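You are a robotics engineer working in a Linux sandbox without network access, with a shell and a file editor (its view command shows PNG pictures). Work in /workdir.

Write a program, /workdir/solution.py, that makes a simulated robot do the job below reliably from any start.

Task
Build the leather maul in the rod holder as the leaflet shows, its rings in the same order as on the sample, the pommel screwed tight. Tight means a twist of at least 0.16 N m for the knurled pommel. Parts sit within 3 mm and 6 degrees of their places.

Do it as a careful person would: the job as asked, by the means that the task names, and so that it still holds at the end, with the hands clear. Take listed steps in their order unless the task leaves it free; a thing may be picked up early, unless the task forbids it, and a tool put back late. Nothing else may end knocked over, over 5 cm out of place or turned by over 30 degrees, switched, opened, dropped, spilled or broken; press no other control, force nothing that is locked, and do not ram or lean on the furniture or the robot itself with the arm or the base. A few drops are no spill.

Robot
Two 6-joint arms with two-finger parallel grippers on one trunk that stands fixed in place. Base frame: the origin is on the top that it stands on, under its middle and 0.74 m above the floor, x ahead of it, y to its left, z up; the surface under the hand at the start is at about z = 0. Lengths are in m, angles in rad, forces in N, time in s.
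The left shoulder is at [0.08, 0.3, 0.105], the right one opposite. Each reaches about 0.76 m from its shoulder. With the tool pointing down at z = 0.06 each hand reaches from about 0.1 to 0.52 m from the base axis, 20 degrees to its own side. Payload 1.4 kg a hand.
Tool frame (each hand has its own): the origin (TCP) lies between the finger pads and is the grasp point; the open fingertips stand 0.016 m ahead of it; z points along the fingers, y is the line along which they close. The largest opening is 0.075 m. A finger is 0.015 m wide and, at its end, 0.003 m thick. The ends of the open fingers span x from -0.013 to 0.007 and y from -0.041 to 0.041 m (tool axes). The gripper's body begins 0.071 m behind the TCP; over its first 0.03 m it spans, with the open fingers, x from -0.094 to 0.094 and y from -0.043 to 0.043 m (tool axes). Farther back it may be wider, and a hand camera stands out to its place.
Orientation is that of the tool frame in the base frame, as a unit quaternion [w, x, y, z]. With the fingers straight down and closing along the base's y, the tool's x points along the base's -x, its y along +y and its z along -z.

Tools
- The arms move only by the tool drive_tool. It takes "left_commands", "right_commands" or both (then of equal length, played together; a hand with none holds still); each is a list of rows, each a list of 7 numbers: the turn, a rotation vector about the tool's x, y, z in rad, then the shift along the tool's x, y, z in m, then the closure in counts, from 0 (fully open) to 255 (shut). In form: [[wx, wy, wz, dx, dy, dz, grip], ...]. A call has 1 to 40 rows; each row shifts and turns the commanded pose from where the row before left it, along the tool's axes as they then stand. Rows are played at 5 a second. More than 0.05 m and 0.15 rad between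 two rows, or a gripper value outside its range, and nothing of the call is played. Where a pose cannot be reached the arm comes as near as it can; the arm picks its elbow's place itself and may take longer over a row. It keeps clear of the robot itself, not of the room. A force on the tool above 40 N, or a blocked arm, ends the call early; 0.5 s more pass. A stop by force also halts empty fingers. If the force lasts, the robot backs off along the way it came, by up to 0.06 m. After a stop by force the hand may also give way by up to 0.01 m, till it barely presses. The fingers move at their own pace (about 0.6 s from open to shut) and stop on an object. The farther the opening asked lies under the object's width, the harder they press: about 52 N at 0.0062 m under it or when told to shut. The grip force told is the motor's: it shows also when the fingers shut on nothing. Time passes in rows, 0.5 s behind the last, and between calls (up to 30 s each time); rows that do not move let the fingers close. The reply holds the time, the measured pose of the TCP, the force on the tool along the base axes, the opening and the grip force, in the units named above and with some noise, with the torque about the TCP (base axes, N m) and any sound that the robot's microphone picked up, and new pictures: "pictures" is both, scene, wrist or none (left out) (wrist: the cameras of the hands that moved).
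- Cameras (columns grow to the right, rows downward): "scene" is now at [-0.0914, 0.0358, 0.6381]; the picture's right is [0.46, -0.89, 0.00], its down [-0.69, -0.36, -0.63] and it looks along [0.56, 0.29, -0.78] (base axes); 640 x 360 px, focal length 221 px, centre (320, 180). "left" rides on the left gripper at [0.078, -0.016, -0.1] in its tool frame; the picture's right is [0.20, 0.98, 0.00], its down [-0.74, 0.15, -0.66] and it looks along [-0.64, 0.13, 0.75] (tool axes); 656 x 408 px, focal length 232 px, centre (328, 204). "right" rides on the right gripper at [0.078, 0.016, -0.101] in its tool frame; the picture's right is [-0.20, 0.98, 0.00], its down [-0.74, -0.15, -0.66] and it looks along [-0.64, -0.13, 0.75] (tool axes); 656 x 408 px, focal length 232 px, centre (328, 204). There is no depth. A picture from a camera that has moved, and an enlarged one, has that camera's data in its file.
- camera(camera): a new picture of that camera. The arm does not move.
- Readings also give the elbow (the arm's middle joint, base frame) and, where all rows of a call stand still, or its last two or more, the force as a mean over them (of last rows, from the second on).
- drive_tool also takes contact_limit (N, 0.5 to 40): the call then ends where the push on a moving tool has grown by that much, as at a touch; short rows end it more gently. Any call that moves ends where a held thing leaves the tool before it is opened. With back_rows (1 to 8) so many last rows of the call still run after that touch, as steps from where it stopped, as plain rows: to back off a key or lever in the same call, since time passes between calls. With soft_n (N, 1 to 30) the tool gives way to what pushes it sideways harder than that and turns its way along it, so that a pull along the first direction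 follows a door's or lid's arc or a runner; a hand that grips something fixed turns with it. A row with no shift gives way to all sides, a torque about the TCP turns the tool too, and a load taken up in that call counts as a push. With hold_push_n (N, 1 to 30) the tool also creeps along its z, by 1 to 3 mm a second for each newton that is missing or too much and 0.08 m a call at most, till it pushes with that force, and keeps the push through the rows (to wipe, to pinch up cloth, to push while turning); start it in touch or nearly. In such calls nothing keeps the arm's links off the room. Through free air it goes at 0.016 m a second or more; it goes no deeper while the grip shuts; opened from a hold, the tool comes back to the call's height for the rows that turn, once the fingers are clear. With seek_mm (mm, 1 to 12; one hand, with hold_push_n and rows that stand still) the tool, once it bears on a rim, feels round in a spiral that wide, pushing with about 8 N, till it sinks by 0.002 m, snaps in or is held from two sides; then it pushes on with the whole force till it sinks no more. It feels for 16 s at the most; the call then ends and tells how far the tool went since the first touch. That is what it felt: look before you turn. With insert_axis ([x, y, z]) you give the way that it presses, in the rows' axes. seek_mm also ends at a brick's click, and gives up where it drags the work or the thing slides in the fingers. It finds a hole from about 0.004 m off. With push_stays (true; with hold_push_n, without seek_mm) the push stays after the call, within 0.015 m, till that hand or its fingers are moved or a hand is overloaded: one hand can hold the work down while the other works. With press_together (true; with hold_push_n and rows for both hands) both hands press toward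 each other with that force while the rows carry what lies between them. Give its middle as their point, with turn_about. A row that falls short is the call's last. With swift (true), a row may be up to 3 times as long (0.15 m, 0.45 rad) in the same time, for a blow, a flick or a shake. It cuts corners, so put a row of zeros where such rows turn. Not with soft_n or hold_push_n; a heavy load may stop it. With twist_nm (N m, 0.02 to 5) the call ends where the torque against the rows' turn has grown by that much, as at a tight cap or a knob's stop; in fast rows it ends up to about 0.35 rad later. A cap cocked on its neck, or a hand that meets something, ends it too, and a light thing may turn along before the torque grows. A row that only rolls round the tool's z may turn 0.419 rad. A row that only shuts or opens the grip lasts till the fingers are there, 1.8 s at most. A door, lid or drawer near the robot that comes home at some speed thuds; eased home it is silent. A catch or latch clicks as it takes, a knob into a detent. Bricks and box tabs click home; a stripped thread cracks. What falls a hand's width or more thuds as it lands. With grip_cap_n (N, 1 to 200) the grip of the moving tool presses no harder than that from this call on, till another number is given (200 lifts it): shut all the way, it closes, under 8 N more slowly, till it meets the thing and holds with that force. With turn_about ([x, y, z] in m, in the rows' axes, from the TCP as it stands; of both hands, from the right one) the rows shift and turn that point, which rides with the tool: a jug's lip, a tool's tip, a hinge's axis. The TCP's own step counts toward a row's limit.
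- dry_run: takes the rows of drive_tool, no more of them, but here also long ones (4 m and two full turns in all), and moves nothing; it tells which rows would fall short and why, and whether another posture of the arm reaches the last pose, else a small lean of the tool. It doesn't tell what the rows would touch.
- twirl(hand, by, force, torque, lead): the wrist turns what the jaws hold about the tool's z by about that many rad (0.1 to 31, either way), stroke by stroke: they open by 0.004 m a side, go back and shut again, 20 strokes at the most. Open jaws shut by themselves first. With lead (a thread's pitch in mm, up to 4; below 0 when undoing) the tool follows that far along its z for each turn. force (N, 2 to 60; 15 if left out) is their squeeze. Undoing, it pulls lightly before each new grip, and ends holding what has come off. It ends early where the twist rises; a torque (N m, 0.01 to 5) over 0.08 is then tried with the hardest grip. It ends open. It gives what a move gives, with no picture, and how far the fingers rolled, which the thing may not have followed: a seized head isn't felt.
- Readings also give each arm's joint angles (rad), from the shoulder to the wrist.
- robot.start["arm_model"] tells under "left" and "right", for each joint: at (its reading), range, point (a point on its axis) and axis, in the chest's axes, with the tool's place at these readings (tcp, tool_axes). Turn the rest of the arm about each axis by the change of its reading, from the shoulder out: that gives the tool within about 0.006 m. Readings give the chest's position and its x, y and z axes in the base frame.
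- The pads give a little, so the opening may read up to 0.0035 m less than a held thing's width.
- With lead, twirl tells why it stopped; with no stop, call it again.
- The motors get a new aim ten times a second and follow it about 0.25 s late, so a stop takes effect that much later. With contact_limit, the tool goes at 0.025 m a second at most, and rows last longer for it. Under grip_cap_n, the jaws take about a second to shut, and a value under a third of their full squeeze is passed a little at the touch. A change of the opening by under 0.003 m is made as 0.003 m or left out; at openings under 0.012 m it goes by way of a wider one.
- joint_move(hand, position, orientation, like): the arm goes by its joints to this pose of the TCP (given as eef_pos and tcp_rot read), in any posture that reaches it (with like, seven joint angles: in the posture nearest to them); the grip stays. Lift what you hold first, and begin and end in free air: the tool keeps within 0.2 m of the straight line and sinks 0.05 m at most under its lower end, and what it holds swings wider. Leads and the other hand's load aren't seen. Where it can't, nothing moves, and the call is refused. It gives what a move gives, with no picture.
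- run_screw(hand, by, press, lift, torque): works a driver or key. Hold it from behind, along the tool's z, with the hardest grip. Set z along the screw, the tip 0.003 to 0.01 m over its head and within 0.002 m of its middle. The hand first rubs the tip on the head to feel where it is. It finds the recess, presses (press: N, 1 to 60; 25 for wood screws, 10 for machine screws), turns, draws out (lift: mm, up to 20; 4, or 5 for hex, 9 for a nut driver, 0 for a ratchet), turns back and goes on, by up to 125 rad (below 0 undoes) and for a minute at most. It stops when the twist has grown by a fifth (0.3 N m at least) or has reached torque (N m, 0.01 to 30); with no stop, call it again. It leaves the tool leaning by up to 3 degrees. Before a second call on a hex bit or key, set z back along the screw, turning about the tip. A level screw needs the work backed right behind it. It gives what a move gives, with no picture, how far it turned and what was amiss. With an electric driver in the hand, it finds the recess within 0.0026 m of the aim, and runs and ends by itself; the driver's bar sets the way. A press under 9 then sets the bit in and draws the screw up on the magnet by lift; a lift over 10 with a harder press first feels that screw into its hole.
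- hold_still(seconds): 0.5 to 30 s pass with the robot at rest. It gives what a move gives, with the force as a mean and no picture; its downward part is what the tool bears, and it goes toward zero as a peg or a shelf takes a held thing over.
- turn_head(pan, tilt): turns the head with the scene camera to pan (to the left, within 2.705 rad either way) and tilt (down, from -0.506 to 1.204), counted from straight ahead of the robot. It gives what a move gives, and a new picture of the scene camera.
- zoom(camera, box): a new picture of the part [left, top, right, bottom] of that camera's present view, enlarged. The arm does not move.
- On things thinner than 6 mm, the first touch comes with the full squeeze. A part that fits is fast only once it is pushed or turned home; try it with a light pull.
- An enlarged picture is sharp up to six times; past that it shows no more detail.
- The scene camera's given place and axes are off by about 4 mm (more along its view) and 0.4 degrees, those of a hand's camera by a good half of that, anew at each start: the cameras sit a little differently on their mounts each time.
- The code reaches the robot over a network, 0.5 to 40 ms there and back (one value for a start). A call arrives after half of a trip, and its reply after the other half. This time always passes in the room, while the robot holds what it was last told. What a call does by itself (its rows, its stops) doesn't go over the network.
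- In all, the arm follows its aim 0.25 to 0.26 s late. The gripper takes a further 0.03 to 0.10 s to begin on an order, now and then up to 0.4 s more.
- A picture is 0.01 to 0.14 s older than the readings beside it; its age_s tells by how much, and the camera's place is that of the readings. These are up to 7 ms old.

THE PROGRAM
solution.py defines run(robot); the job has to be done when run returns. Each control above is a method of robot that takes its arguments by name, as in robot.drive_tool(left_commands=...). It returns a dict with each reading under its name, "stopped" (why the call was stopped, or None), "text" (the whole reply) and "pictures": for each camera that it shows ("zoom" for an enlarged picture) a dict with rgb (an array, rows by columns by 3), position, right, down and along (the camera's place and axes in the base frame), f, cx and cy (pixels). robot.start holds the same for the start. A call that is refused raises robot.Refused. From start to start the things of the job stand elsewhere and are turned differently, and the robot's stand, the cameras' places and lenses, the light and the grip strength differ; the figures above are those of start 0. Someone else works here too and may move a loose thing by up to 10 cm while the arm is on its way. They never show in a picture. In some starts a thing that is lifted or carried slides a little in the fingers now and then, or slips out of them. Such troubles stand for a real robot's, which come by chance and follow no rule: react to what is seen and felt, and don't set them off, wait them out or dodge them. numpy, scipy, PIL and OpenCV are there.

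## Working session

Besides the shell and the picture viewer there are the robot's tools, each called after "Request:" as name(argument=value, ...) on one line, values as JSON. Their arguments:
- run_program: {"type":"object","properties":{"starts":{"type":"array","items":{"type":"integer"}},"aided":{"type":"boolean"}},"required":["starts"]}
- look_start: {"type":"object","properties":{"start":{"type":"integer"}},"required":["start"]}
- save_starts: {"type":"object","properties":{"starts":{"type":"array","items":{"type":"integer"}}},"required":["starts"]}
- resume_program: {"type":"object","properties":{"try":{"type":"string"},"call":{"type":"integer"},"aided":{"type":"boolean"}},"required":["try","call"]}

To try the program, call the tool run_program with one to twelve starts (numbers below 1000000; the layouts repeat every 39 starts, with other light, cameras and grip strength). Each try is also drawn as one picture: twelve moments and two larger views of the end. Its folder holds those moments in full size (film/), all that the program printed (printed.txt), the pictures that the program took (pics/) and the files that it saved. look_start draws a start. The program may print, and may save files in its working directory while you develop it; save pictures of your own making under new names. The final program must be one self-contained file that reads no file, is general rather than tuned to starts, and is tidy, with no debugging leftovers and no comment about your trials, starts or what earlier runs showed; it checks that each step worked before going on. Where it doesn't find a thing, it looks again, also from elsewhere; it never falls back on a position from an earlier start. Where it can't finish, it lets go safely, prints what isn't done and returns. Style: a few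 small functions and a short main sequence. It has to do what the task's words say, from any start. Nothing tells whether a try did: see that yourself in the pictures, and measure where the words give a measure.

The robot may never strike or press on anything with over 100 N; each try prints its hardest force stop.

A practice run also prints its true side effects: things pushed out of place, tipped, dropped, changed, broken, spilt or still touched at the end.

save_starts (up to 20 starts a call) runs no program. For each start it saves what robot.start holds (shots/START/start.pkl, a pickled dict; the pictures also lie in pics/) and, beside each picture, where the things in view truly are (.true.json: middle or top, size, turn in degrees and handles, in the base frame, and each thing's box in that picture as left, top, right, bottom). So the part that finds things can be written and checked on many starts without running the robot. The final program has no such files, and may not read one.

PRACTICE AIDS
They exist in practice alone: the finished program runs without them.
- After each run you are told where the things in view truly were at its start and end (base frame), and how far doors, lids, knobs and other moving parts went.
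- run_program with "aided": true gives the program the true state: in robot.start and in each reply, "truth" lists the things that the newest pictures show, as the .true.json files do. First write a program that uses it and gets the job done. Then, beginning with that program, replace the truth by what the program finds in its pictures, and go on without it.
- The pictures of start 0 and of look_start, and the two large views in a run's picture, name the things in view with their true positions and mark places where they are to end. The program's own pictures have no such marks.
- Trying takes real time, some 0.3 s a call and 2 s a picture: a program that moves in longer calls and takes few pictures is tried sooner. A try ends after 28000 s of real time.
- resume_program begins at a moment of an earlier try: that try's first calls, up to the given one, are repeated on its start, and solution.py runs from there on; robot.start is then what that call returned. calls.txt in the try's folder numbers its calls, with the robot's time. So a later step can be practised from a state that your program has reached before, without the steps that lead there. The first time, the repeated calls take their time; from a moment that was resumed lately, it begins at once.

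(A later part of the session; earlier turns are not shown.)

```bash
cd /workdir; wc -l src/*.py dev/*.py dev/*.sh
```

```text
    91 src/10_geometry.py
   259 src/20_outline.py
    92 src/25_parts.py
   243 src/30_arm.py
   246 src/40_survey.py
   173 src/50_bench.py
   122 src/55_plan.py
   136 src/60_pick.py
   167 src/70_fit.py
    82 src/80_screw.py
    97 src/90_main.py
    24 dev/b1.py
    27 dev/c2.py
    34 dev/cal.py
    16 dev/d1.py
     9 dev/d2.py
    20 dev/d3.py
    19 dev/d4.py
    22 dev/d5.py
    12 dev/d6.py
    20 dev/d7.py
    17 dev/d8.py
    18 dev/dbg.py
    19 dev/e1.py
    45 dev/e10.py
    24 dev/e2.py
    18 dev/e3.py
    21 dev/e4.py
    17 dev/e5.py
    37 dev/e6.py
    26 dev/e7.py
    36 dev/e8.py
    24 dev/e9.py
     9 dev/ed.py
     8 dev/emb.py
    29 dev/f1.py
    17 dev/f2.py
     9 dev/f3.py
    23 dev/f4.py
    16 dev/f5.py
    20 dev/f6.py
    18 dev/g1.py
    14 dev/g2.py
    10 dev/h1.py
    22 dev/k1.py
    12 dev/k2.py
     8 dev/k3.py
     5 dev/k4.py
    35 dev/kin.py
   184 dev/lib0.py
    40 dev/main1.py
    13 dev/main2.py
     5 dev/mkviews.py
    14 dev/mont.py
    16 dev/mos.py
    57 dev/p1.py
    11 dev/ph.py
    28 dev/pnp0.py
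    60 dev/pnp1.py
    12 dev/r1.py
    28 dev/rp.py
    27 dev/s1.py
    16 dev/s2.py
    19 dev/s3.py
    38 dev/s4.py
     9 dev/s5.py
    13 dev/s6.py
    27 dev/sv.py
    15 dev/t1.py
    19 dev/t2.py
    17 dev/t3.py
    18 dev/t4.py
    82 dev/tr.py
    17 dev/truth.py
    60 dev/u2.py
    18 dev/util.py
    11 dev/v.py
   108 dev/vis.py
    10 dev/w.py
    19 dev/x1.py
    14 dev/x2.py
    10 dev/x3.py
     1 dev/all.sh
     2 dev/lg.sh
     1 dev/mk.sh
     2 dev/sum.sh
  3509 total
```

```bash
cd /workdir; cat src/10_geometry.py src/20_outline.py
```

```text
"""Builds the leather maul: rod, discs, collar, rings in the sample's order, washer, pommel."""
import itertools
from contextlib import suppress
from dataclasses import dataclass, field

import cv2
import numpy as np
from scipy import ndimage
from scipy.linalg import block_diag
from scipy.spatial import distance
from scipy.spatial.transform import Rotation

UP = np.array([0., 0., 1.])
FLAT = np.array([1., 1., 0.])
DEG = np.pi / 180
MM = 1e-3


class Trouble(Exception):
    """A step did not work."""


class Stopped(Trouble):
    """A move was cut short."""


# ---------------------------------------------------------------- geometry

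def norm(v):
    return np.linalg.norm(v, axis=-1)


def unit(v):
    return v / np.maximum(norm(v), 1e-12)[..., None]


def turn(vector):
    return Rotation.from_rotvec(vector).as_matrix()


def turn_vector(matrix):
    return Rotation.from_matrix(matrix).as_rotvec()


def angle(a, b):
    return np.arctan2(norm(np.cross(a, b)), a @ b)


def align(a, b):
    """The smallest turn that takes direction a to direction b."""
    return turn(unit(np.cross(a, b)) * angle(a, b))


def circle(angles):
    return np.stack([np.cos(angles), np.sin(angles), np.zeros_like(angles)], -1)


def leeway(direction, along, across):
    """Freedom to shift by so much along a direction, and so much across it."""
    return across * np.eye(3) + (along - across) * np.outer(unit(direction), unit(direction))


def pointing(heading, lean):
    """Tool axes with level jaws and the fingers leaning from straight down toward a heading."""
    return turn(UP * heading) @ turn([0, np.pi - lean, 0])


@dataclass
class Pose:
    p: np.ndarray
    R: np.ndarray = field(default_factory=lambda: np.eye(3))

    def __matmul__(self, other):
        if isinstance(other, Pose):
            return Pose(self @ other.p, self.R @ other.R)
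        return self.p + np.asarray(other) @ self.R.T

    def __add__(self, shift):
        return Pose(self.p + shift, self.R)

    @property
    def inverse(self):
        return Pose(-self.p @ self.R, self.R.T)

    @property
    def axis(self):
        return self.R[:, 2]

    def turned(self, R, about):
        return Pose(about + R @ (self.p - about), R @ self.R)


# ---------------------------------------------------------------- shapes and their outlines in a picture

@dataclass
class Solid:
    """A convex body round the z axis: (radius, height) pairs in mm, from the bottom up."""
    profile: list
    sides: int = 0
    bore: float = 0.

    def __post_init__(self):
        self.r, self.z = np.array(self.profile, float).T * MM

    def hides(self, points, eye):
        """Which points lie behind it, all in its own frame."""
        ray = eye - points
        behind = np.zeros(len(points), bool)
        inner = np.cos(np.pi / self.sides) if self.sides else 1
        for r, low, high in zip((self.r[1:] + self.r[:-1]) / 2 * inner, self.z, self.z[1:]):
            enter, leave = np.clip(np.sort([(z - points[:, 2]) / ray[:, 2] for z in (low, high)], 0), 1e-3, 1)
            nearest = np.clip(-(points * ray * FLAT).sum(1) / norm(ray * FLAT) ** 2, enter, leave)
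            behind |= (enter < leave) & (norm((points + nearest[:, None] * ray) * FLAT) < r - .1 * MM)
        return behind

    def distance(self, points):
        out, up = norm(points * FLAT) - self.r.max(), np.maximum(self.z[0] - points[..., 2], points[..., 2] - self.z[-1])
        return np.hypot(out.clip(0), up.clip(0)) + np.maximum(out, up).clip(None, 0)

    def corners(self):
        return (self.r[:, None, None] * self.rim(24)[0] + self.z[:, None, None] * UP).reshape(-1, 3)

    def rim(self, count):
        """Points round a rim of radius one, and the outward directions there."""
        out = circle((np.arange(count) + .5) * 2 * np.pi / count)
        if not self.sides:
            return out, out
        face = circle((np.arange(count) * self.sides // count + .5) * 2 * np.pi / self.sides)
        return out * np.cos(np.pi / self.sides) / (out * face).sum(1)[:, None], face

    def edges(self, eye):
        """Points on the edges that can be seen from the eye, and the edges' directions."""
        count = 6 * round(65 * self.r.max() ** .5)
        normals = np.vstack([[0, -1], unit(np.c_[np.diff(self.z), -np.diff(self.r)]), [0, 1]])
        rim, out = self.rim(count)
        along, found = np.cross(UP, out), []
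        for k, (r, z) in enumerate(zip(self.r, self.z)):
            points = r * rim + z * UP
            below, above = (((eye - points) * (n[0] * out + n[1] * UP)).sum(1) > 0 for n in normals[k:k + 2])
            seen = below | above if normals[k] @ normals[k + 1] < .91 else below ^ above
            found.append((points[seen], along[seen]))
        for z, facing in ((self.z[0], eye[2] < self.z[0]), (self.z[-1], eye[2] > self.z[-1])):
            if self.bore and facing:
                found.append(((self.bore * MM * rim + z * UP)[::2], along[::2]))
        for k, n in enumerate(normals[1:-1]):
            for side in self.flanks(eye, k, n):
                ends = self.r[k:k + 2, None] * side + self.z[k:k + 2, None] * UP
                number = min(int(norm(ends[1] - ends[0]) / self.r.max() * count / 8), count)
                points = np.linspace(*ends, number + 2)[1:-1]
                found.append((points, np.tile(unit(ends[1] - ends[0]), (number, 1))))
        return [np.vstack(column) for column in zip(*found)]

    def flanks(self, eye, k, normal):
        """Directions from the axis to the upright edges of the k-th band."""
        if self.sides:
            corners = np.arange(self.sides) * 2 * np.pi / self.sides
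            front = circle(corners + np.pi / self.sides) @ eye > self.r[k] * np.cos(np.pi / self.sides)
            return circle(corners[front | np.roll(front, 1)])
        cosine = (self.r[k] - normal[1] * (eye[2] - self.z[k]) / normal[0]) / norm(eye * FLAT)
        return circle(np.arctan2(eye[1], eye[0]) + np.arccos(cosine) * np.array([-1, 1])) if abs(cosine) < 1 else []


@dataclass
class Slab:
    """A box, in mm, known by the outline of its top."""
    length: float
    width: float
    height: float

    def hides(self, points, eye):
        top = UP * self.height * MM
        crossing = points + (eye - points) * (top - points)[:, 2:] / (eye - points)[:, 2:]
        return (points[:, 2] < top[2] - MM) & (self.distance(crossing) < 1e-6)

    def distance(self, points):
        out = abs(points - UP * self.height / 2 * MM) - np.array([self.length, self.width, self.height]) / 2 * MM
        return norm(out.clip(0)) + out.max(-1).clip(None, 0)

    def corners(self):
        top = np.array([[1, 1, 2], [-1, 1, 2], [-1, -1, 2], [1, -1, 2]]) * [self.length, self.width, self.height] / 2 * MM
        return np.vstack([top, top * FLAT])

    def edges(self, eye, count=30):
        starts = self.corners()[:4]
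        ends = np.roll(starts, 1, 0)
        return np.linspace(starts, ends, count + 2)[1:-1].reshape(-1, 3), np.tile(unit(ends - starts), (count, 1))


@dataclass
class Placed:
    """A solid at some pose, as a piece of a larger shape."""
    solid: Solid
    pose: Pose

    def hides(self, points, eye):
        return self.solid.hides(self.pose.inverse @ points, self.pose.inverse @ eye)

    def edges(self, eye):
        points, along = self.solid.edges(self.pose.inverse @ eye)
        return self.pose @ points, along @ self.pose.R.T


def annulus(radius, height, bore):
    return [Solid([(radius - 1, 0), (radius, 1), (radius, height - 1), (radius - 1, height)], bore=bore)]


class Picture:
    def __init__(self, data):
        self.rgb, self.f, self.centre = data["rgb"], data["f"], np.array([data["cx"], data["cy"]])
        self.pose = Pose(np.array(data["position"]), np.array([data["right"], data["down"], data["along"]]).T)
        self.size = np.array(self.rgb.shape[1::-1])
        self.lab = cv2.cvtColor(self.rgb.astype("f4") / 255, cv2.COLOR_RGB2Lab)
        self.smooth, self.grains = cv2.GaussianBlur(self.lab, (0, 0), 1), {}

    def grain(self, blur):
        """The doubled direction of the edge through each pixel, as a complex number that shrinks for faint edges."""
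        if blur not in self.grains:
            image = cv2.GaussianBlur(self.lab, (0, 0), blur)
            right, down = (cv2.Sobel(image, -1, k, 1 - k, scale=blur / 8) for k in (1, 0))
            self.grains[blur] = ((down - 1j * right) ** 2).sum(2) / ((right ** 2 + down ** 2).sum(2) + 1.5)
        return self.grains[blur]

    def project(self, points):
        local = self.pose.inverse @ points
        return self.centre + self.f * local[..., :2] / np.maximum(local[..., 2:], MM)

    def ray(self, pixel):
        return unit(self.pose.R @ np.r_[pixel - self.centre, self.f])

    def spot(self, pixel, height):
        ray = self.ray(pixel)
        return self.pose.p + ray * (height - self.pose.p[2]) / ray[2]

    def shows(self, pixels, border=3):
        return ((pixels > border) & (pixels < self.size - border)).all(-1)


def sample(image, pixels):
    flat = (pixels.reshape(-1, 2) - .5).astype("f4")
    rows = np.vstack([flat, np.zeros((-len(flat) % 512, 2), "f4")]).reshape(-1, 512, 2)
    values = cv2.remap(image, rows, None, cv2.INTER_LINEAR, borderMode=cv2.BORDER_REPLICATE)
    return values.reshape(rows.size // 2, -1)[:len(flat)].reshape(pixels.shape[:-1] + image.shape[2:])


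def hidden(points, eye, shape, pose):
    return np.any([np.zeros(len(points))] + [solid.hides(pose.inverse @ points, pose.inverse @ eye) for solid in shape], 0)


def outline(picture, shape, pose, covers, border=3):
    """A shape's visible edge points in its own frame, and the edges' directions in the picture."""
    eye, found = pose.inverse @ picture.pose.p, []
    for solid in shape:
        points, along = solid.edges(eye)
        free = ~np.any([other.hides(points, eye) & (other is not solid) for other in shape], 0)
        found.append((points[free], along[free]))
    points, along = (np.vstack(column) for column in zip(*found))
    pixels = picture.project(pose @ points)
    keep = picture.shows(pixels, border)
    for cover in covers:
        keep &= ~hidden(pose @ points, picture.pose.p, *cover)
    return points[keep], unit(picture.project(pose @ (points + .1 * MM * along)) - pixels)[keep]


def nearest_edges(image, pixels, along, reach):
    """How far across each outline point the nearest clear edge lies, and how clear it is."""
    steps = np.arange(-reach - 1.5, reach + 1.6, .5)
    lines = pixels[:, None] + steps[:, None] * (along[:, ::-1] * [1, -1])[:, None]
    values = sum(sample(image, lines + k * along[:, None]) for k in (-2, 0, 2)) / 3
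    slope = norm(values[:, 4:] - values[:, :-4])
    left, middle, right = slope[:, :-2], slope[:, 1:-1], slope[:, 2:]
    peaks = middle * ((middle >= left) & (middle > right))
    best = np.arange(len(pixels)), (peaks * np.exp(-.5 * (steps[3:-3] / reach) ** 2)).argmax(1)
    shift = .25 * (left - right)[best] / np.minimum((left + right - 2 * middle)[best], -1e-6)
    return steps[3:-3][best[1]] + np.clip(shift, -.5, .5), peaks[best] ** 2 / (peaks[best] ** 2 + 9)


class Match:
    """A shape's outline in a picture, at poses that are given as steps of a spread from a guess."""

    def __init__(self, picture, shape, guess, spread, covers):
        self.picture, self.shape, self.guess, self.spread, self.covers = picture, shape, guess, spread, covers

    def pose(self, x):
        return Pose(self.guess.p + (x @ self.spread)[:3], turn((x @ self.spread)[3:]) @ turn(turn_vector(self.guess.R)))

    def outline(self, x):
        return outline(self.picture, self.shape, self.pose(x), self.covers)

    def pixels(self, points, xs):
        moves = xs @ self.spread
        return self.picture.project(self.guess.p + moves[:, None, :3] + points @ self.guess.R.T @ turn(-moves[:, 3:]))

    def slopes(self, points, along, x):
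        """How far each step of the spread moves the outline across itself."""
        at = self.pixels(points, np.vstack([x, x + np.eye(len(x)) * 1e-3]))
        return ((at[1:] - at[0]) * along[:, ::-1] * [1, -1]).sum(2) / 1e-3

    def search(self):
        """A few rough matches: many guesses are improved side by side, on an ever sharper picture."""
        random, count = np.random.default_rng(0), len(self.spread)
        xs, best = 1.3 * random.normal(size=(1500, count)), np.zeros(count)
        for share in (1, 1, .7, .5, .35, .25, .15, .1):
            points, along = self.outline(best)
            if len(points) < 12:
                return []
            blur = np.clip(round(share * np.median(norm(self.slopes(points, along, best).T)) / 8), 1, 4)
            at = self.pixels(points, xs)
            agreement = sample(self.picture.grain(blur)[..., None].view("f4"), at) * ((along @ [[1], [1j]]) ** 2).view(float)
            scores = (agreement.sum(2) * self.picture.shows(at)).mean(1) - .006 * (xs ** 2).sum(1)
            kept = np.argsort(-scores)[:24] if len(xs) > 1000 else scores.reshape(-1, 24).argmax(0) * 24 + np.arange(24)
            kept = xs[kept[np.argsort(-scores[kept])]]
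            pulls = kept[random.integers(12, size=(2, 15, 24))]
            moves = (pulls[0] - pulls[1] + share * .3 * random.normal(size=(15, 24, count))) * random.random((15, 24, 1))
            xs, best = np.vstack([kept, *(kept + moves)]), kept[0]
        at = self.pixels(points, kept)
        return [x for k, x in enumerate(kept) if all(norm(at[k] - other).max() > 6 for other in at[:k])][:3]

    def refine(self, x):
        """The match that a rough one leads to, and the share of the outline that meets edges there."""
        for reach in (6, 4, 3, 2, 2):
            points, along = self.outline(x)
            if len(points) < 12:
                return x, 0.
            offset, clear = nearest_edges(self.picture.smooth, self.pixels(points, x[None])[0], along, reach)
            jacobian, step = self.slopes(points, along, x), np.zeros_like(x)
            for _ in range(6):
                miss = offset - step @ jacobian
                weighted = jacobian * clear / (1 + (3 * miss / reach) ** 2)
                step = np.linalg.solve(weighted @ jacobian.T + np.eye(len(x)), weighted @ offset - x)
            x = x + step
        return x, float((clear / (1 + (miss / 1.2) ** 4)).mean())


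def fit(picture, shape, guess, shift, tilt=0., spin=0., covers=()):
    """The pose near the guess at which the shape's outline meets the picture's edges, and the share that does."""
    spread = block_diag(shift * np.eye(3) if np.ndim(shift) < 2 else shift, guess.R * [*np.broadcast_to(tilt, 2), spin])
    match = Match(picture, shape, guess, spread[:, spread.any(0)].T, covers)
    found = [match.refine(x) for x in match.search()] or [(np.zeros(len(match.spread)), 0.)]
    x, quality = max(found, key=lambda pair: pair[1] - .005 * pair[0] @ pair[0])
    return match.pose(x), quality


def certain(found, name, least=.35):
    """The pose of a match, if it is good enough."""
    pose, quality = found
    if quality < least:
        raise Trouble(f"the {name} cannot be made out")
    return pose
```

```bash
cd /workdir; cat src/25_parts.py src/30_arm.py
```

```text
# ---------------------------------------------------------------- the things of the job

def unlike(colours, tint):
    """How far colours lie from a tint, allowing for a white sheen on it."""
    off, sheen = colours - np.float32(tint), np.float32([-.1, -.2, 0]) - np.float32(tint)
    return norm(off - (off @ sheen / (sheen @ sheen)).clip(0, .35)[..., None] * sheen)


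@dataclass(eq=False)
class Kind:
    """A kind of thing. Its origin is the middle of its underside."""
    name: str
    shape: list
    tints: list = ()
    weight: float = 0.
    count: int = 1
    squeeze: float = 20.

    def __post_init__(self):
        corners = np.vstack([solid.corners() for solid in self.shape])
        self.radius, self.height = norm(corners * FLAT).max(), corners[:, 2].max()
        self.waist = norm(self.shape[-1].corners() * FLAT).max()

    def off_colour(self, colours):
        return np.min([unlike(colours, tint) for tint in self.tints], 0)


@dataclass(eq=False)
class Thing:
    kind: Kind
    pose: Pose
    colour: object = None
    quality: float = 1.

    @property
    def middle(self):
        return self.pose @ (UP * self.kind.height / 2)

    @property
    def corners(self):
        return self.pose @ np.vstack([solid.corners() for solid in self.kind.shape])

    def distance(self, points):
        local = self.pose.inverse @ points
        return np.min([solid.distance(local) for solid in self.kind.shape], 0)


STEEL = [(-.1, -.2, -.18)]
BRASS = [(.15, .75, -.17), (.15, .6, -.24), (.08, .5, -.03)]
LEATHERS = {"black": (-.11, -.25, -.34), "red": (.85, -.18, -.36), "brown": (.25, .08, -.26), "tan": (.11, .18, -.04)}
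DOME = [(15, 0), (18, 3.2), (18, 17.5), (14.6, 23.5), (13.5, 24.5), (7, 27), (.5, 28.3)]
ROD = Kind("rod", [Solid([(13.8, 0), (13.8, 10)], sides=6), Solid([(26, 10), (26, 15)]), Solid([(5, 15), (5, 226.2), (4, 228)])],
           STEEL, 2.5, squeeze=200)
DISC = Kind("rawhide disc", annulus(28, 16, 5.5), [(-.03, .01, .02)], .5, 5)
COLLAR = Kind("brass collar", annulus(21, 9, 5.5), BRASS, 1.)
RING = Kind("leather ring", annulus(16.5, 10.5, 5.5), list(LEATHERS.values()), .1, 10)
WASHER = Kind("steel washer", annulus(15, 3, 5.5), STEEL, .15)
POMMEL = Kind("pommel", [Solid(DOME)], BRASS, 1.5)
PARTS = [ROD, DISC, COLLAR, RING, WASHER, POMMEL]
STAND = Kind("wooden stand", annulus(23, 12, 15), [(.16, .18, -.12)])
HOLDER = Kind("rod holder", [Slab(120, 120, 18), Solid([(34, 18), (34, 32)])])
MAT = Kind("mat", [Slab(220, 260, 9)])
LEAFLET = Kind("leaflet", [Slab(304, 425, 0)])
SAMPLE = Kind("sample", [Solid([(28, 35), (28, 115)]), Solid([(21, 115), (21, 124)]), Solid([(16.5, 124), (16.5, 229)]),
                         Solid([(r, z + 232) for r, z in DOME])])
PEDESTAL = Kind("pedestal", [Slab(100, 100, 30)], [(.22, .2, -.15)])
MOUNTS = [Thing(Kind("post's foot", [Solid([(55, 0), (55, 70)])]), Pose(np.zeros(3))),
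          Thing(Kind("camera post", [Solid([(32, 0), (32, 450)])]), Pose(np.zeros(3), turn([0, -.29, 0]))),
          *(Thing(Kind("base plate", [Slab(74, 214, 5)]), Pose(np.array([.06, y, 0]))) for y in (-.3, .3))]
SOCKET = [Solid([(14.3, 31.9), (14.3, 32)], sides=6)]
FINGER = np.array([[7, 5.3, -4], [5, 3.2, 16], [5, 0, 16], [-3.5, 0, 16], [-18.1, 0, 0]]) * MM
TIP = [Solid([(5, -50), (5, -18.4)]), Solid([(4.98, -18.4), (4.98, -1.85), (4, 0)])]


@dataclass
class Fingers:
    """Both fingers in the tool's frame."""
    width: float
    middle: float = 0.

    def edges(self, eye):
        """The outlines of their ends; from the side, of the nearer one alone."""
        sides = [side for side in (-1, 1) if side * (eye[1] - self.middle) > -self.width / 2]
        corners = np.array([(FINGER + [0, self.width / 2, 0]) * [1, side, 1] + [0, self.middle, 0] for side in sides])
        starts, ends = corners[:, :-1].reshape(-1, 3), corners[:, 1:].reshape(-1, 3)
        return np.linspace(starts, ends, 10)[1:-1].reshape(-1, 3), np.tile(unit(ends - starts), (8, 1))

    def hides(self, points, eye):
        x, y, z = (points + unit(eye - points) * np.arange(0, .05, .002)[:, None, None]).T
        back, out = .0165 - z, abs(y - self.middle) - self.width / 2
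        return ((back > 0) & (x < .0055 + .1 * back) & (x > -.004 - back) & (out > -.0007) & (out < .004 + .25 * back)).any(1)

# ---------------------------------------------------------------- the arms

JOINTS = [0, 1, 3, 4, 5, 6]
SQUARE = np.array([0, 0, 90, 90, 90, 0]) * DEG
PARKED = np.array([0, -38, 97, 6, 90, 80]) * DEG
FRICTION = np.array([1.1, 1.2, 1.3, 2., 1.4, 1.3]) * DEG
STIFFNESS = np.array([80., 80., 80., 10., 10., 10.])
WIDEST = 75 * MM
LINK_BALLS = [[(60, 20, 40), (60, 55, 40), (78, 100, 48)],
              [(80, 160, 36), (80, 200, 32), (80, 240, 32), (80, 280, 34), (80, 320, 40), (80, 369, 56)],
              [(100, 415, 55), (150, 429, 44), (195, 429, 34), (235, 429, 32), (275, 429, 34)],
              [(325, 429, 42), (365, 405, 40), (360, 355, 40)],
              [(325, 355, 35)]]


class Arm:
    """Kinematics of one arm, its readings, and the pose that it was last told."""

    def __init__(self, robot, hand):
        self.robot, self.hand = robot, hand
        model, chest = robot.start["arm_model"][hand], robot.start["chest position"]
        self.zero, self.range, self.axes = (np.array(model[key])[JOINTS] for key in ("at", "range", "axis"))
        self.pivots = np.array(model["point"])[JOINTS] + chest
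        self.tool = Pose(np.add(model["tcp"], chest), Rotation.from_matrix(np.transpose(model["tool_axes"])).as_matrix())
        self.pivots, self.axes, self.tool, self.zero = *self.joints(SQUARE), self.forward(SQUARE), SQUARE
        self.read(robot.start)
        self.told, self.opening, self.held, self.refuge = self.pose, WIDEST, None, None
        self.view = Picture(robot.start["pictures"][hand])
        self.mount = self.pose.inverse @ self.view.pose
        fingers, quality = fit(self.view, [Fingers(self.width)], self.pose, .003)
        self.mount_error = self.pose.inverse @ fingers.p * (quality > .6)
        self.bear(self.q)

    def links(self, q):
        """Turn and shift of each link from the square posture, for one posture or many."""
        R, t, turns, shifts = np.eye(3), np.zeros(3), [], []
        for pivot, axis, change in zip(self.pivots, unit(self.axes), (q - self.zero).T):
            step = turn(change[..., None] * axis)
            R, t = R @ step, t + (R @ (pivot - step @ pivot)[..., None])[..., 0]
            turns.append(R)
            shifts.append(t)
        return np.array(turns), np.array(shifts)

    def joints(self, q):
        R, t = self.links(q)
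        return np.einsum("kij,kj->ki", R, self.pivots) + t, np.einsum("kij,kj->ki", R, self.axes)

    def forward(self, q):
        R, t = self.links(q)
        return Pose(t[-1], R[-1]) @ self.tool

    def hand_balls(self, opening, held=None):
        """Balls (x, y, z, radius) in the tool's frame round the fingers, the gripper, the camera and what is held."""
        balls = [(x, side * (opening / 2 / MM + r - 1), 16 - back, r) for side in (-1, 1)
                 for back, r in ((3, 3), (12, 4), (26, 7), (45, 11), (65, 14)) for x in np.linspace(8 - r, 1.5 * r - 8 - 1.15 * back, 3)]
        balls += [(x, y, -83, 20) for x in (-8, -45, -78) for y in (-25, 25)]
        balls += [(-44, 0, -120, 33), (-44, 0, -160, 33), (40, 0, -122, 15), (85, -16 * np.sign(self.pivots[0, 1]), -112, 22)]
        balls = np.array(balls) * MM
        balls[:, 3] += .06 * norm(balls[:, :3])
        for solid in held.kind.shape if held else ():
            low, high, r = solid.z[0], solid.z[-1], solid.r.max()
            small = min(r, (high - low) / 2)
            points = circle(np.arange(10) * .63) * (r - small) + np.linspace(low + small, high - small, 10)[:, None] * UP
            balls = np.vstack([balls, np.c_[held.pose @ points, np.full(10, small)]])
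        return balls

    def body(self, qs, opening, held=None):
        """Middles of balls round the whole arm for some postures, their radii, and the links that they ride on."""
        arm = [(k, x * MM, self.pivots[0, 1], z * MM, (r + 2 * k) * MM) for k, link in enumerate(LINK_BALLS) for x, z, r in link]
        hand = self.hand_balls(opening, held)
        balls = np.vstack([arm, np.c_[np.full(len(hand), 5), self.tool @ hand[:, :3], hand[:, 3]]])
        links = balls[:, 0].astype(int)
        R, t = self.links(np.atleast_2d(qs))
        return np.einsum("knij,kj->nki", R[links], balls[:, 1:4]) + t[links].swapaxes(0, 1), balls[:, 4], links

    def jacobian(self, q, point):
        pivots, axes = self.joints(q)
        return np.c_[np.cross(axes, point - pivots), axes].T

    def solve(self, pose, spare=2 * DEG):
        """The posture for a pose of the tool, or None."""
        base, shoulder, elbow, bend = self.pivots[:4]
        centre = np.r_[self.pivots[5, :2], self.pivots[4, 2]]
        motion = pose @ self.tool.inverse
        wrist = motion @ centre - base
        heading = np.arctan2(wrist[1], wrist[0])
        pitch, side, roll = Rotation.from_matrix(turn(-UP * heading) @ motion.R).as_euler("YXZ")
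        reach = base + wrist @ turn(UP * heading) - turn([0, pitch, 0]) @ (centre - bend) - shoulder
        upper, fore, reach = (v[0] + 1j * v[2] for v in (elbow - shoulder, bend - elbow, reach))
        cosine = (abs(reach) ** 2 - abs(upper) ** 2 - abs(fore) ** 2) / (2 * abs(upper * fore))
        if abs(cosine) > .98 or norm(wrist * FLAT) < .05:
            return None
        fold = np.angle(fore / upper) + np.arccos(cosine)
        swing = np.angle((upper + fore * np.exp(-1j * fold)) / reach)
        signs = np.sign(self.axes[range(6), [2, 1, 1, 1, 0, 2]])
        q = SQUARE + signs * [heading, swing, fold, pitch - swing - fold, side, roll]
        return q if (q > self.range[:, 0] + spare).all() and (q < self.range[:, 1] - spare).all() else None

    def bearing(self, point):
        return np.arctan2(*(point - self.pivots[0])[1::-1])

    def read(self, reply):
        w, x, y, z = reply[self.hand + "_tcp_rot"]
        self.pose = Pose(np.array(reply[self.hand + "_eef_pos"]), Rotation.from_quat([x, y, z, w]).as_matrix())
        self.q = np.array(reply[self.hand + "_joint angles"])[JOINTS]
        self.width, self.reply = reply[self.hand + "_gripper_width"], reply

    def bear(self, q):
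        """Sets how far a command has to lead each joint, either way, before it moves with its load in this posture."""
        sag = self.jacobian(q, self.forward(q).p)[2] * (self.held.kind.weight if self.held else 0) / STIFFNESS
        self.lead = np.array([sag - FRICTION, sag + FRICTION])

    def allowed(self, pose):
        """Whether the robot lets the tool take a pose, as far as its own body is concerned."""
        poses = [self.told] + [self.forward(q) for q in np.linspace(self.q, self.solve(pose), 9)[1:]]
        rows = [[*turn_vector(step.R).tolist(), *step.p.tolist(), 0] for step in (a.inverse @ b for a, b in zip(poses, poses[1:]))]
        return "last pose" not in self.robot.dry_run(**{self.hand + "_commands": rows})["text"]

    def drive(self, poses, step=.045, **options):
        """Moves straight from pose to pose."""
        rows = []
        for pose in poses:
            shift, spin = pose.p - self.told.p, turn_vector(self.told.R.T @ pose.R)
            count = int(max(norm(shift) / step, norm(spin) / min(3.1 * step + .06, .14))) + 1
            for k in range(count):
                row = np.r_[spin, shift @ self.told.R @ turn(spin * k / count)] / count
                rows.append([*row.tolist(), round(255 * (1 - self.opening / WIDEST))])
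            self.told = pose
        for first in range(0, len(rows), 40):
            self.read(self.robot.drive_tool(**{self.hand + "_commands": rows[first:first + 40]}, **options))
            reason = self.reply["stopped"] or "out of reach" in self.reply["text"] and "a pose is out of reach"
            if reason and "blocked" in reason and first + 40 >= len(rows) and norm(self.told.p - self.pose.p) < .035:
                self.jump(self.told)
            elif reason:
                self.jump(self.pose)
                raise Stopped(reason)

    def sweep(self, start, goal):
        """Postures, a row apart, on the way that is straight in the joints."""
        R, t = (v[-1] for v in self.links(np.linspace(start, goal, 9)))
        reach = norm(np.diff(R @ self.tool.p + t, axis=0)).max() / .04
        spin = norm(turn_vector(R[1:] @ R[:-1].transpose(0, 2, 1))).max() / .13
        return list(np.linspace(start, goal, int(8 * max(reach, spin)) + 2)[1:])

    def jump(self, pose):
        """A short move after which the commanded pose is known again."""
        q, self.told = np.insert(self.q, 2, 0).tolist(), self.pose
        orientation = np.roll(Rotation.from_matrix(pose.R).as_quat(), 1).tolist()
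        self.read(self.robot.joint_move(hand=self.hand, position=pose.p.tolist(), orientation=orientation, like=q))
        self.told = pose

    def follow(self, qs, step=.045, **options):
        """Goes through postures closely: each joint's command leads by what its load and its friction take."""
        ways = (np.diff([self.q, *qs], axis=0) / (.1 * step)).clip(-1, 1)
        leads = self.lead.mean(0) + .7 * FRICTION * ways
        commands = np.array([*(qs + leads), qs[-1] + leads[-1], qs[-1] + self.lead.mean(0)])
        self.drive([self.forward(q) for q in commands.clip(*(self.range + [.01, -.01]).T)], **options)

    def glide(self, poses, step=.012, **options):
        """Follows straight lines from pose to pose."""
        path = [self.pose]
        for goal in poses:
            start = path[-1]
            shift, spin = goal.p - start.p, turn_vector(goal.R @ start.R.T)
            shares = np.linspace(0, 1, int(max(norm(shift), .1 * norm(spin)) / step) + 2)[1:]
            path += [Pose(start.p + share * shift, turn(share * spin) @ start.R) for share in shares]
        qs = [self.solve(pose, 0) for pose in path]
        if any(q is None for q in qs):
            raise Trouble("a pose is out of reach")
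        self.follow(np.array(qs[1:]) + self.q - qs[0], step, **options)

    def nudge(self, goal, point, slack, tries=5, step=.008):
        """Brings a point of the tool to its place at the goal, in pulses that break the joints' friction."""
        for _ in range(tries):
            miss = np.r_[goal @ point - self.pose @ point, turn_vector(goal.R @ self.pose.R.T)] / slack
            change = fewest_joints(self.jacobian(self.q, self.pose @ point) / np.c_[slack], miss)
            if abs(miss).max() < 1 or not change.any():
                return
            start, way, middle = self.q, np.sign(change), self.lead.mean(0)
            lead = np.choose(way.astype(int) + 1, [self.lead[0], middle, self.lead[1]])
            push = change + lead + way * np.minimum(.6 * abs(change), abs(lead - middle) / 2)
            ramp = np.linspace(lead, change + lead, int(norm(goal @ point - self.pose @ point) / step) + 2)[1:-1]
            self.drive([self.forward(start + q) for q in (*ramp, push, change + middle)])
            went = self.q - start
            stuck = way * np.clip(abs(change), .004, .01)
            self.lead += [way < 0, way > 0] * np.where(abs(went) < .0008, stuck, np.clip((change - went) / 2, -.006, .006))

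    def press(self, way, force, seconds, **options):
        """Creeps one way until the tool bears with a force."""
        rows = [[0, 0, 0, 0, 0, 0, round(255 * (1 - self.opening / WIDEST))]] * round(5 * seconds)
        options.update({self.hand + "_commands": rows}, hold_push_n=force, insert_axis=(way @ self.pose.R).tolist())
        self.read(self.robot.drive_tool(**options))
        self.jump(self.pose)

    def jaws(self, opening, **options):
        self.opening = min(opening, WIDEST)
        self.drive([self.told], **options)

    def fingers(self):
        """The fingers, as a cover."""
        return [Fingers(self.width, (self.held.pose @ (UP * self.held.kind.waist))[1] if self.held else 0)], self.pose

    def balls(self, q):
        points, radii, _ = self.body(q, self.opening)
        return Balls(points[0][radii > .012], radii[radii > .012])

    def look(self, point, zoom):
        """An enlarged picture of a point from the hand's camera, placed so that the fingers are where they are read."""
        self.view.pose = self.pose @ self.mount
        picture = enlarge(self.robot, self.hand, self.view, self.view.project(point), zoom)
        picture.pose += self.pose.R @ -self.mount_error
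        return picture


@dataclass(eq=False)
class Balls:
    """An arm's bulk."""
    middles: np.ndarray
    radii: np.ndarray

    def distance(self, points):
        return (distance.cdist(points.reshape(-1, 3), self.middles) - self.radii).min(1).reshape(points.shape[:-1])

    def hides(self, points, eye):
        return self.distance(np.linspace(points, eye + .06 * unit(points - eye), 40)).min(0) < -.005


def fewest_joints(jacobian, miss):
    """A change of few joints that mends most of the miss."""
    damping = (.03 if abs(miss[3:]).max() < 1 else .0005) * (jacobian ** 2).sum(0)
    used = np.array(list(itertools.product((0, 1), repeat=6)))
    parts = jacobian * used[:, None]
    changes = np.linalg.solve(parts.transpose(0, 2, 1) @ parts + np.diag(damping), (miss @ parts)[..., None])[..., 0]
    costs = norm(miss - changes @ jacobian.T) ** 2 + (used * 1e-4 + changes ** 2) @ damping
    return changes[1:][costs[1:].argmin()]


def enlarge(robot, camera, view, pixel, zoom):
    half = view.size / zoom / 2
    middle = np.clip(pixel, half, view.size - half)
    return Picture(robot.zoom(camera=camera, box=np.r_[middle - half, middle + half].tolist())["pictures"]["zoom"])
```

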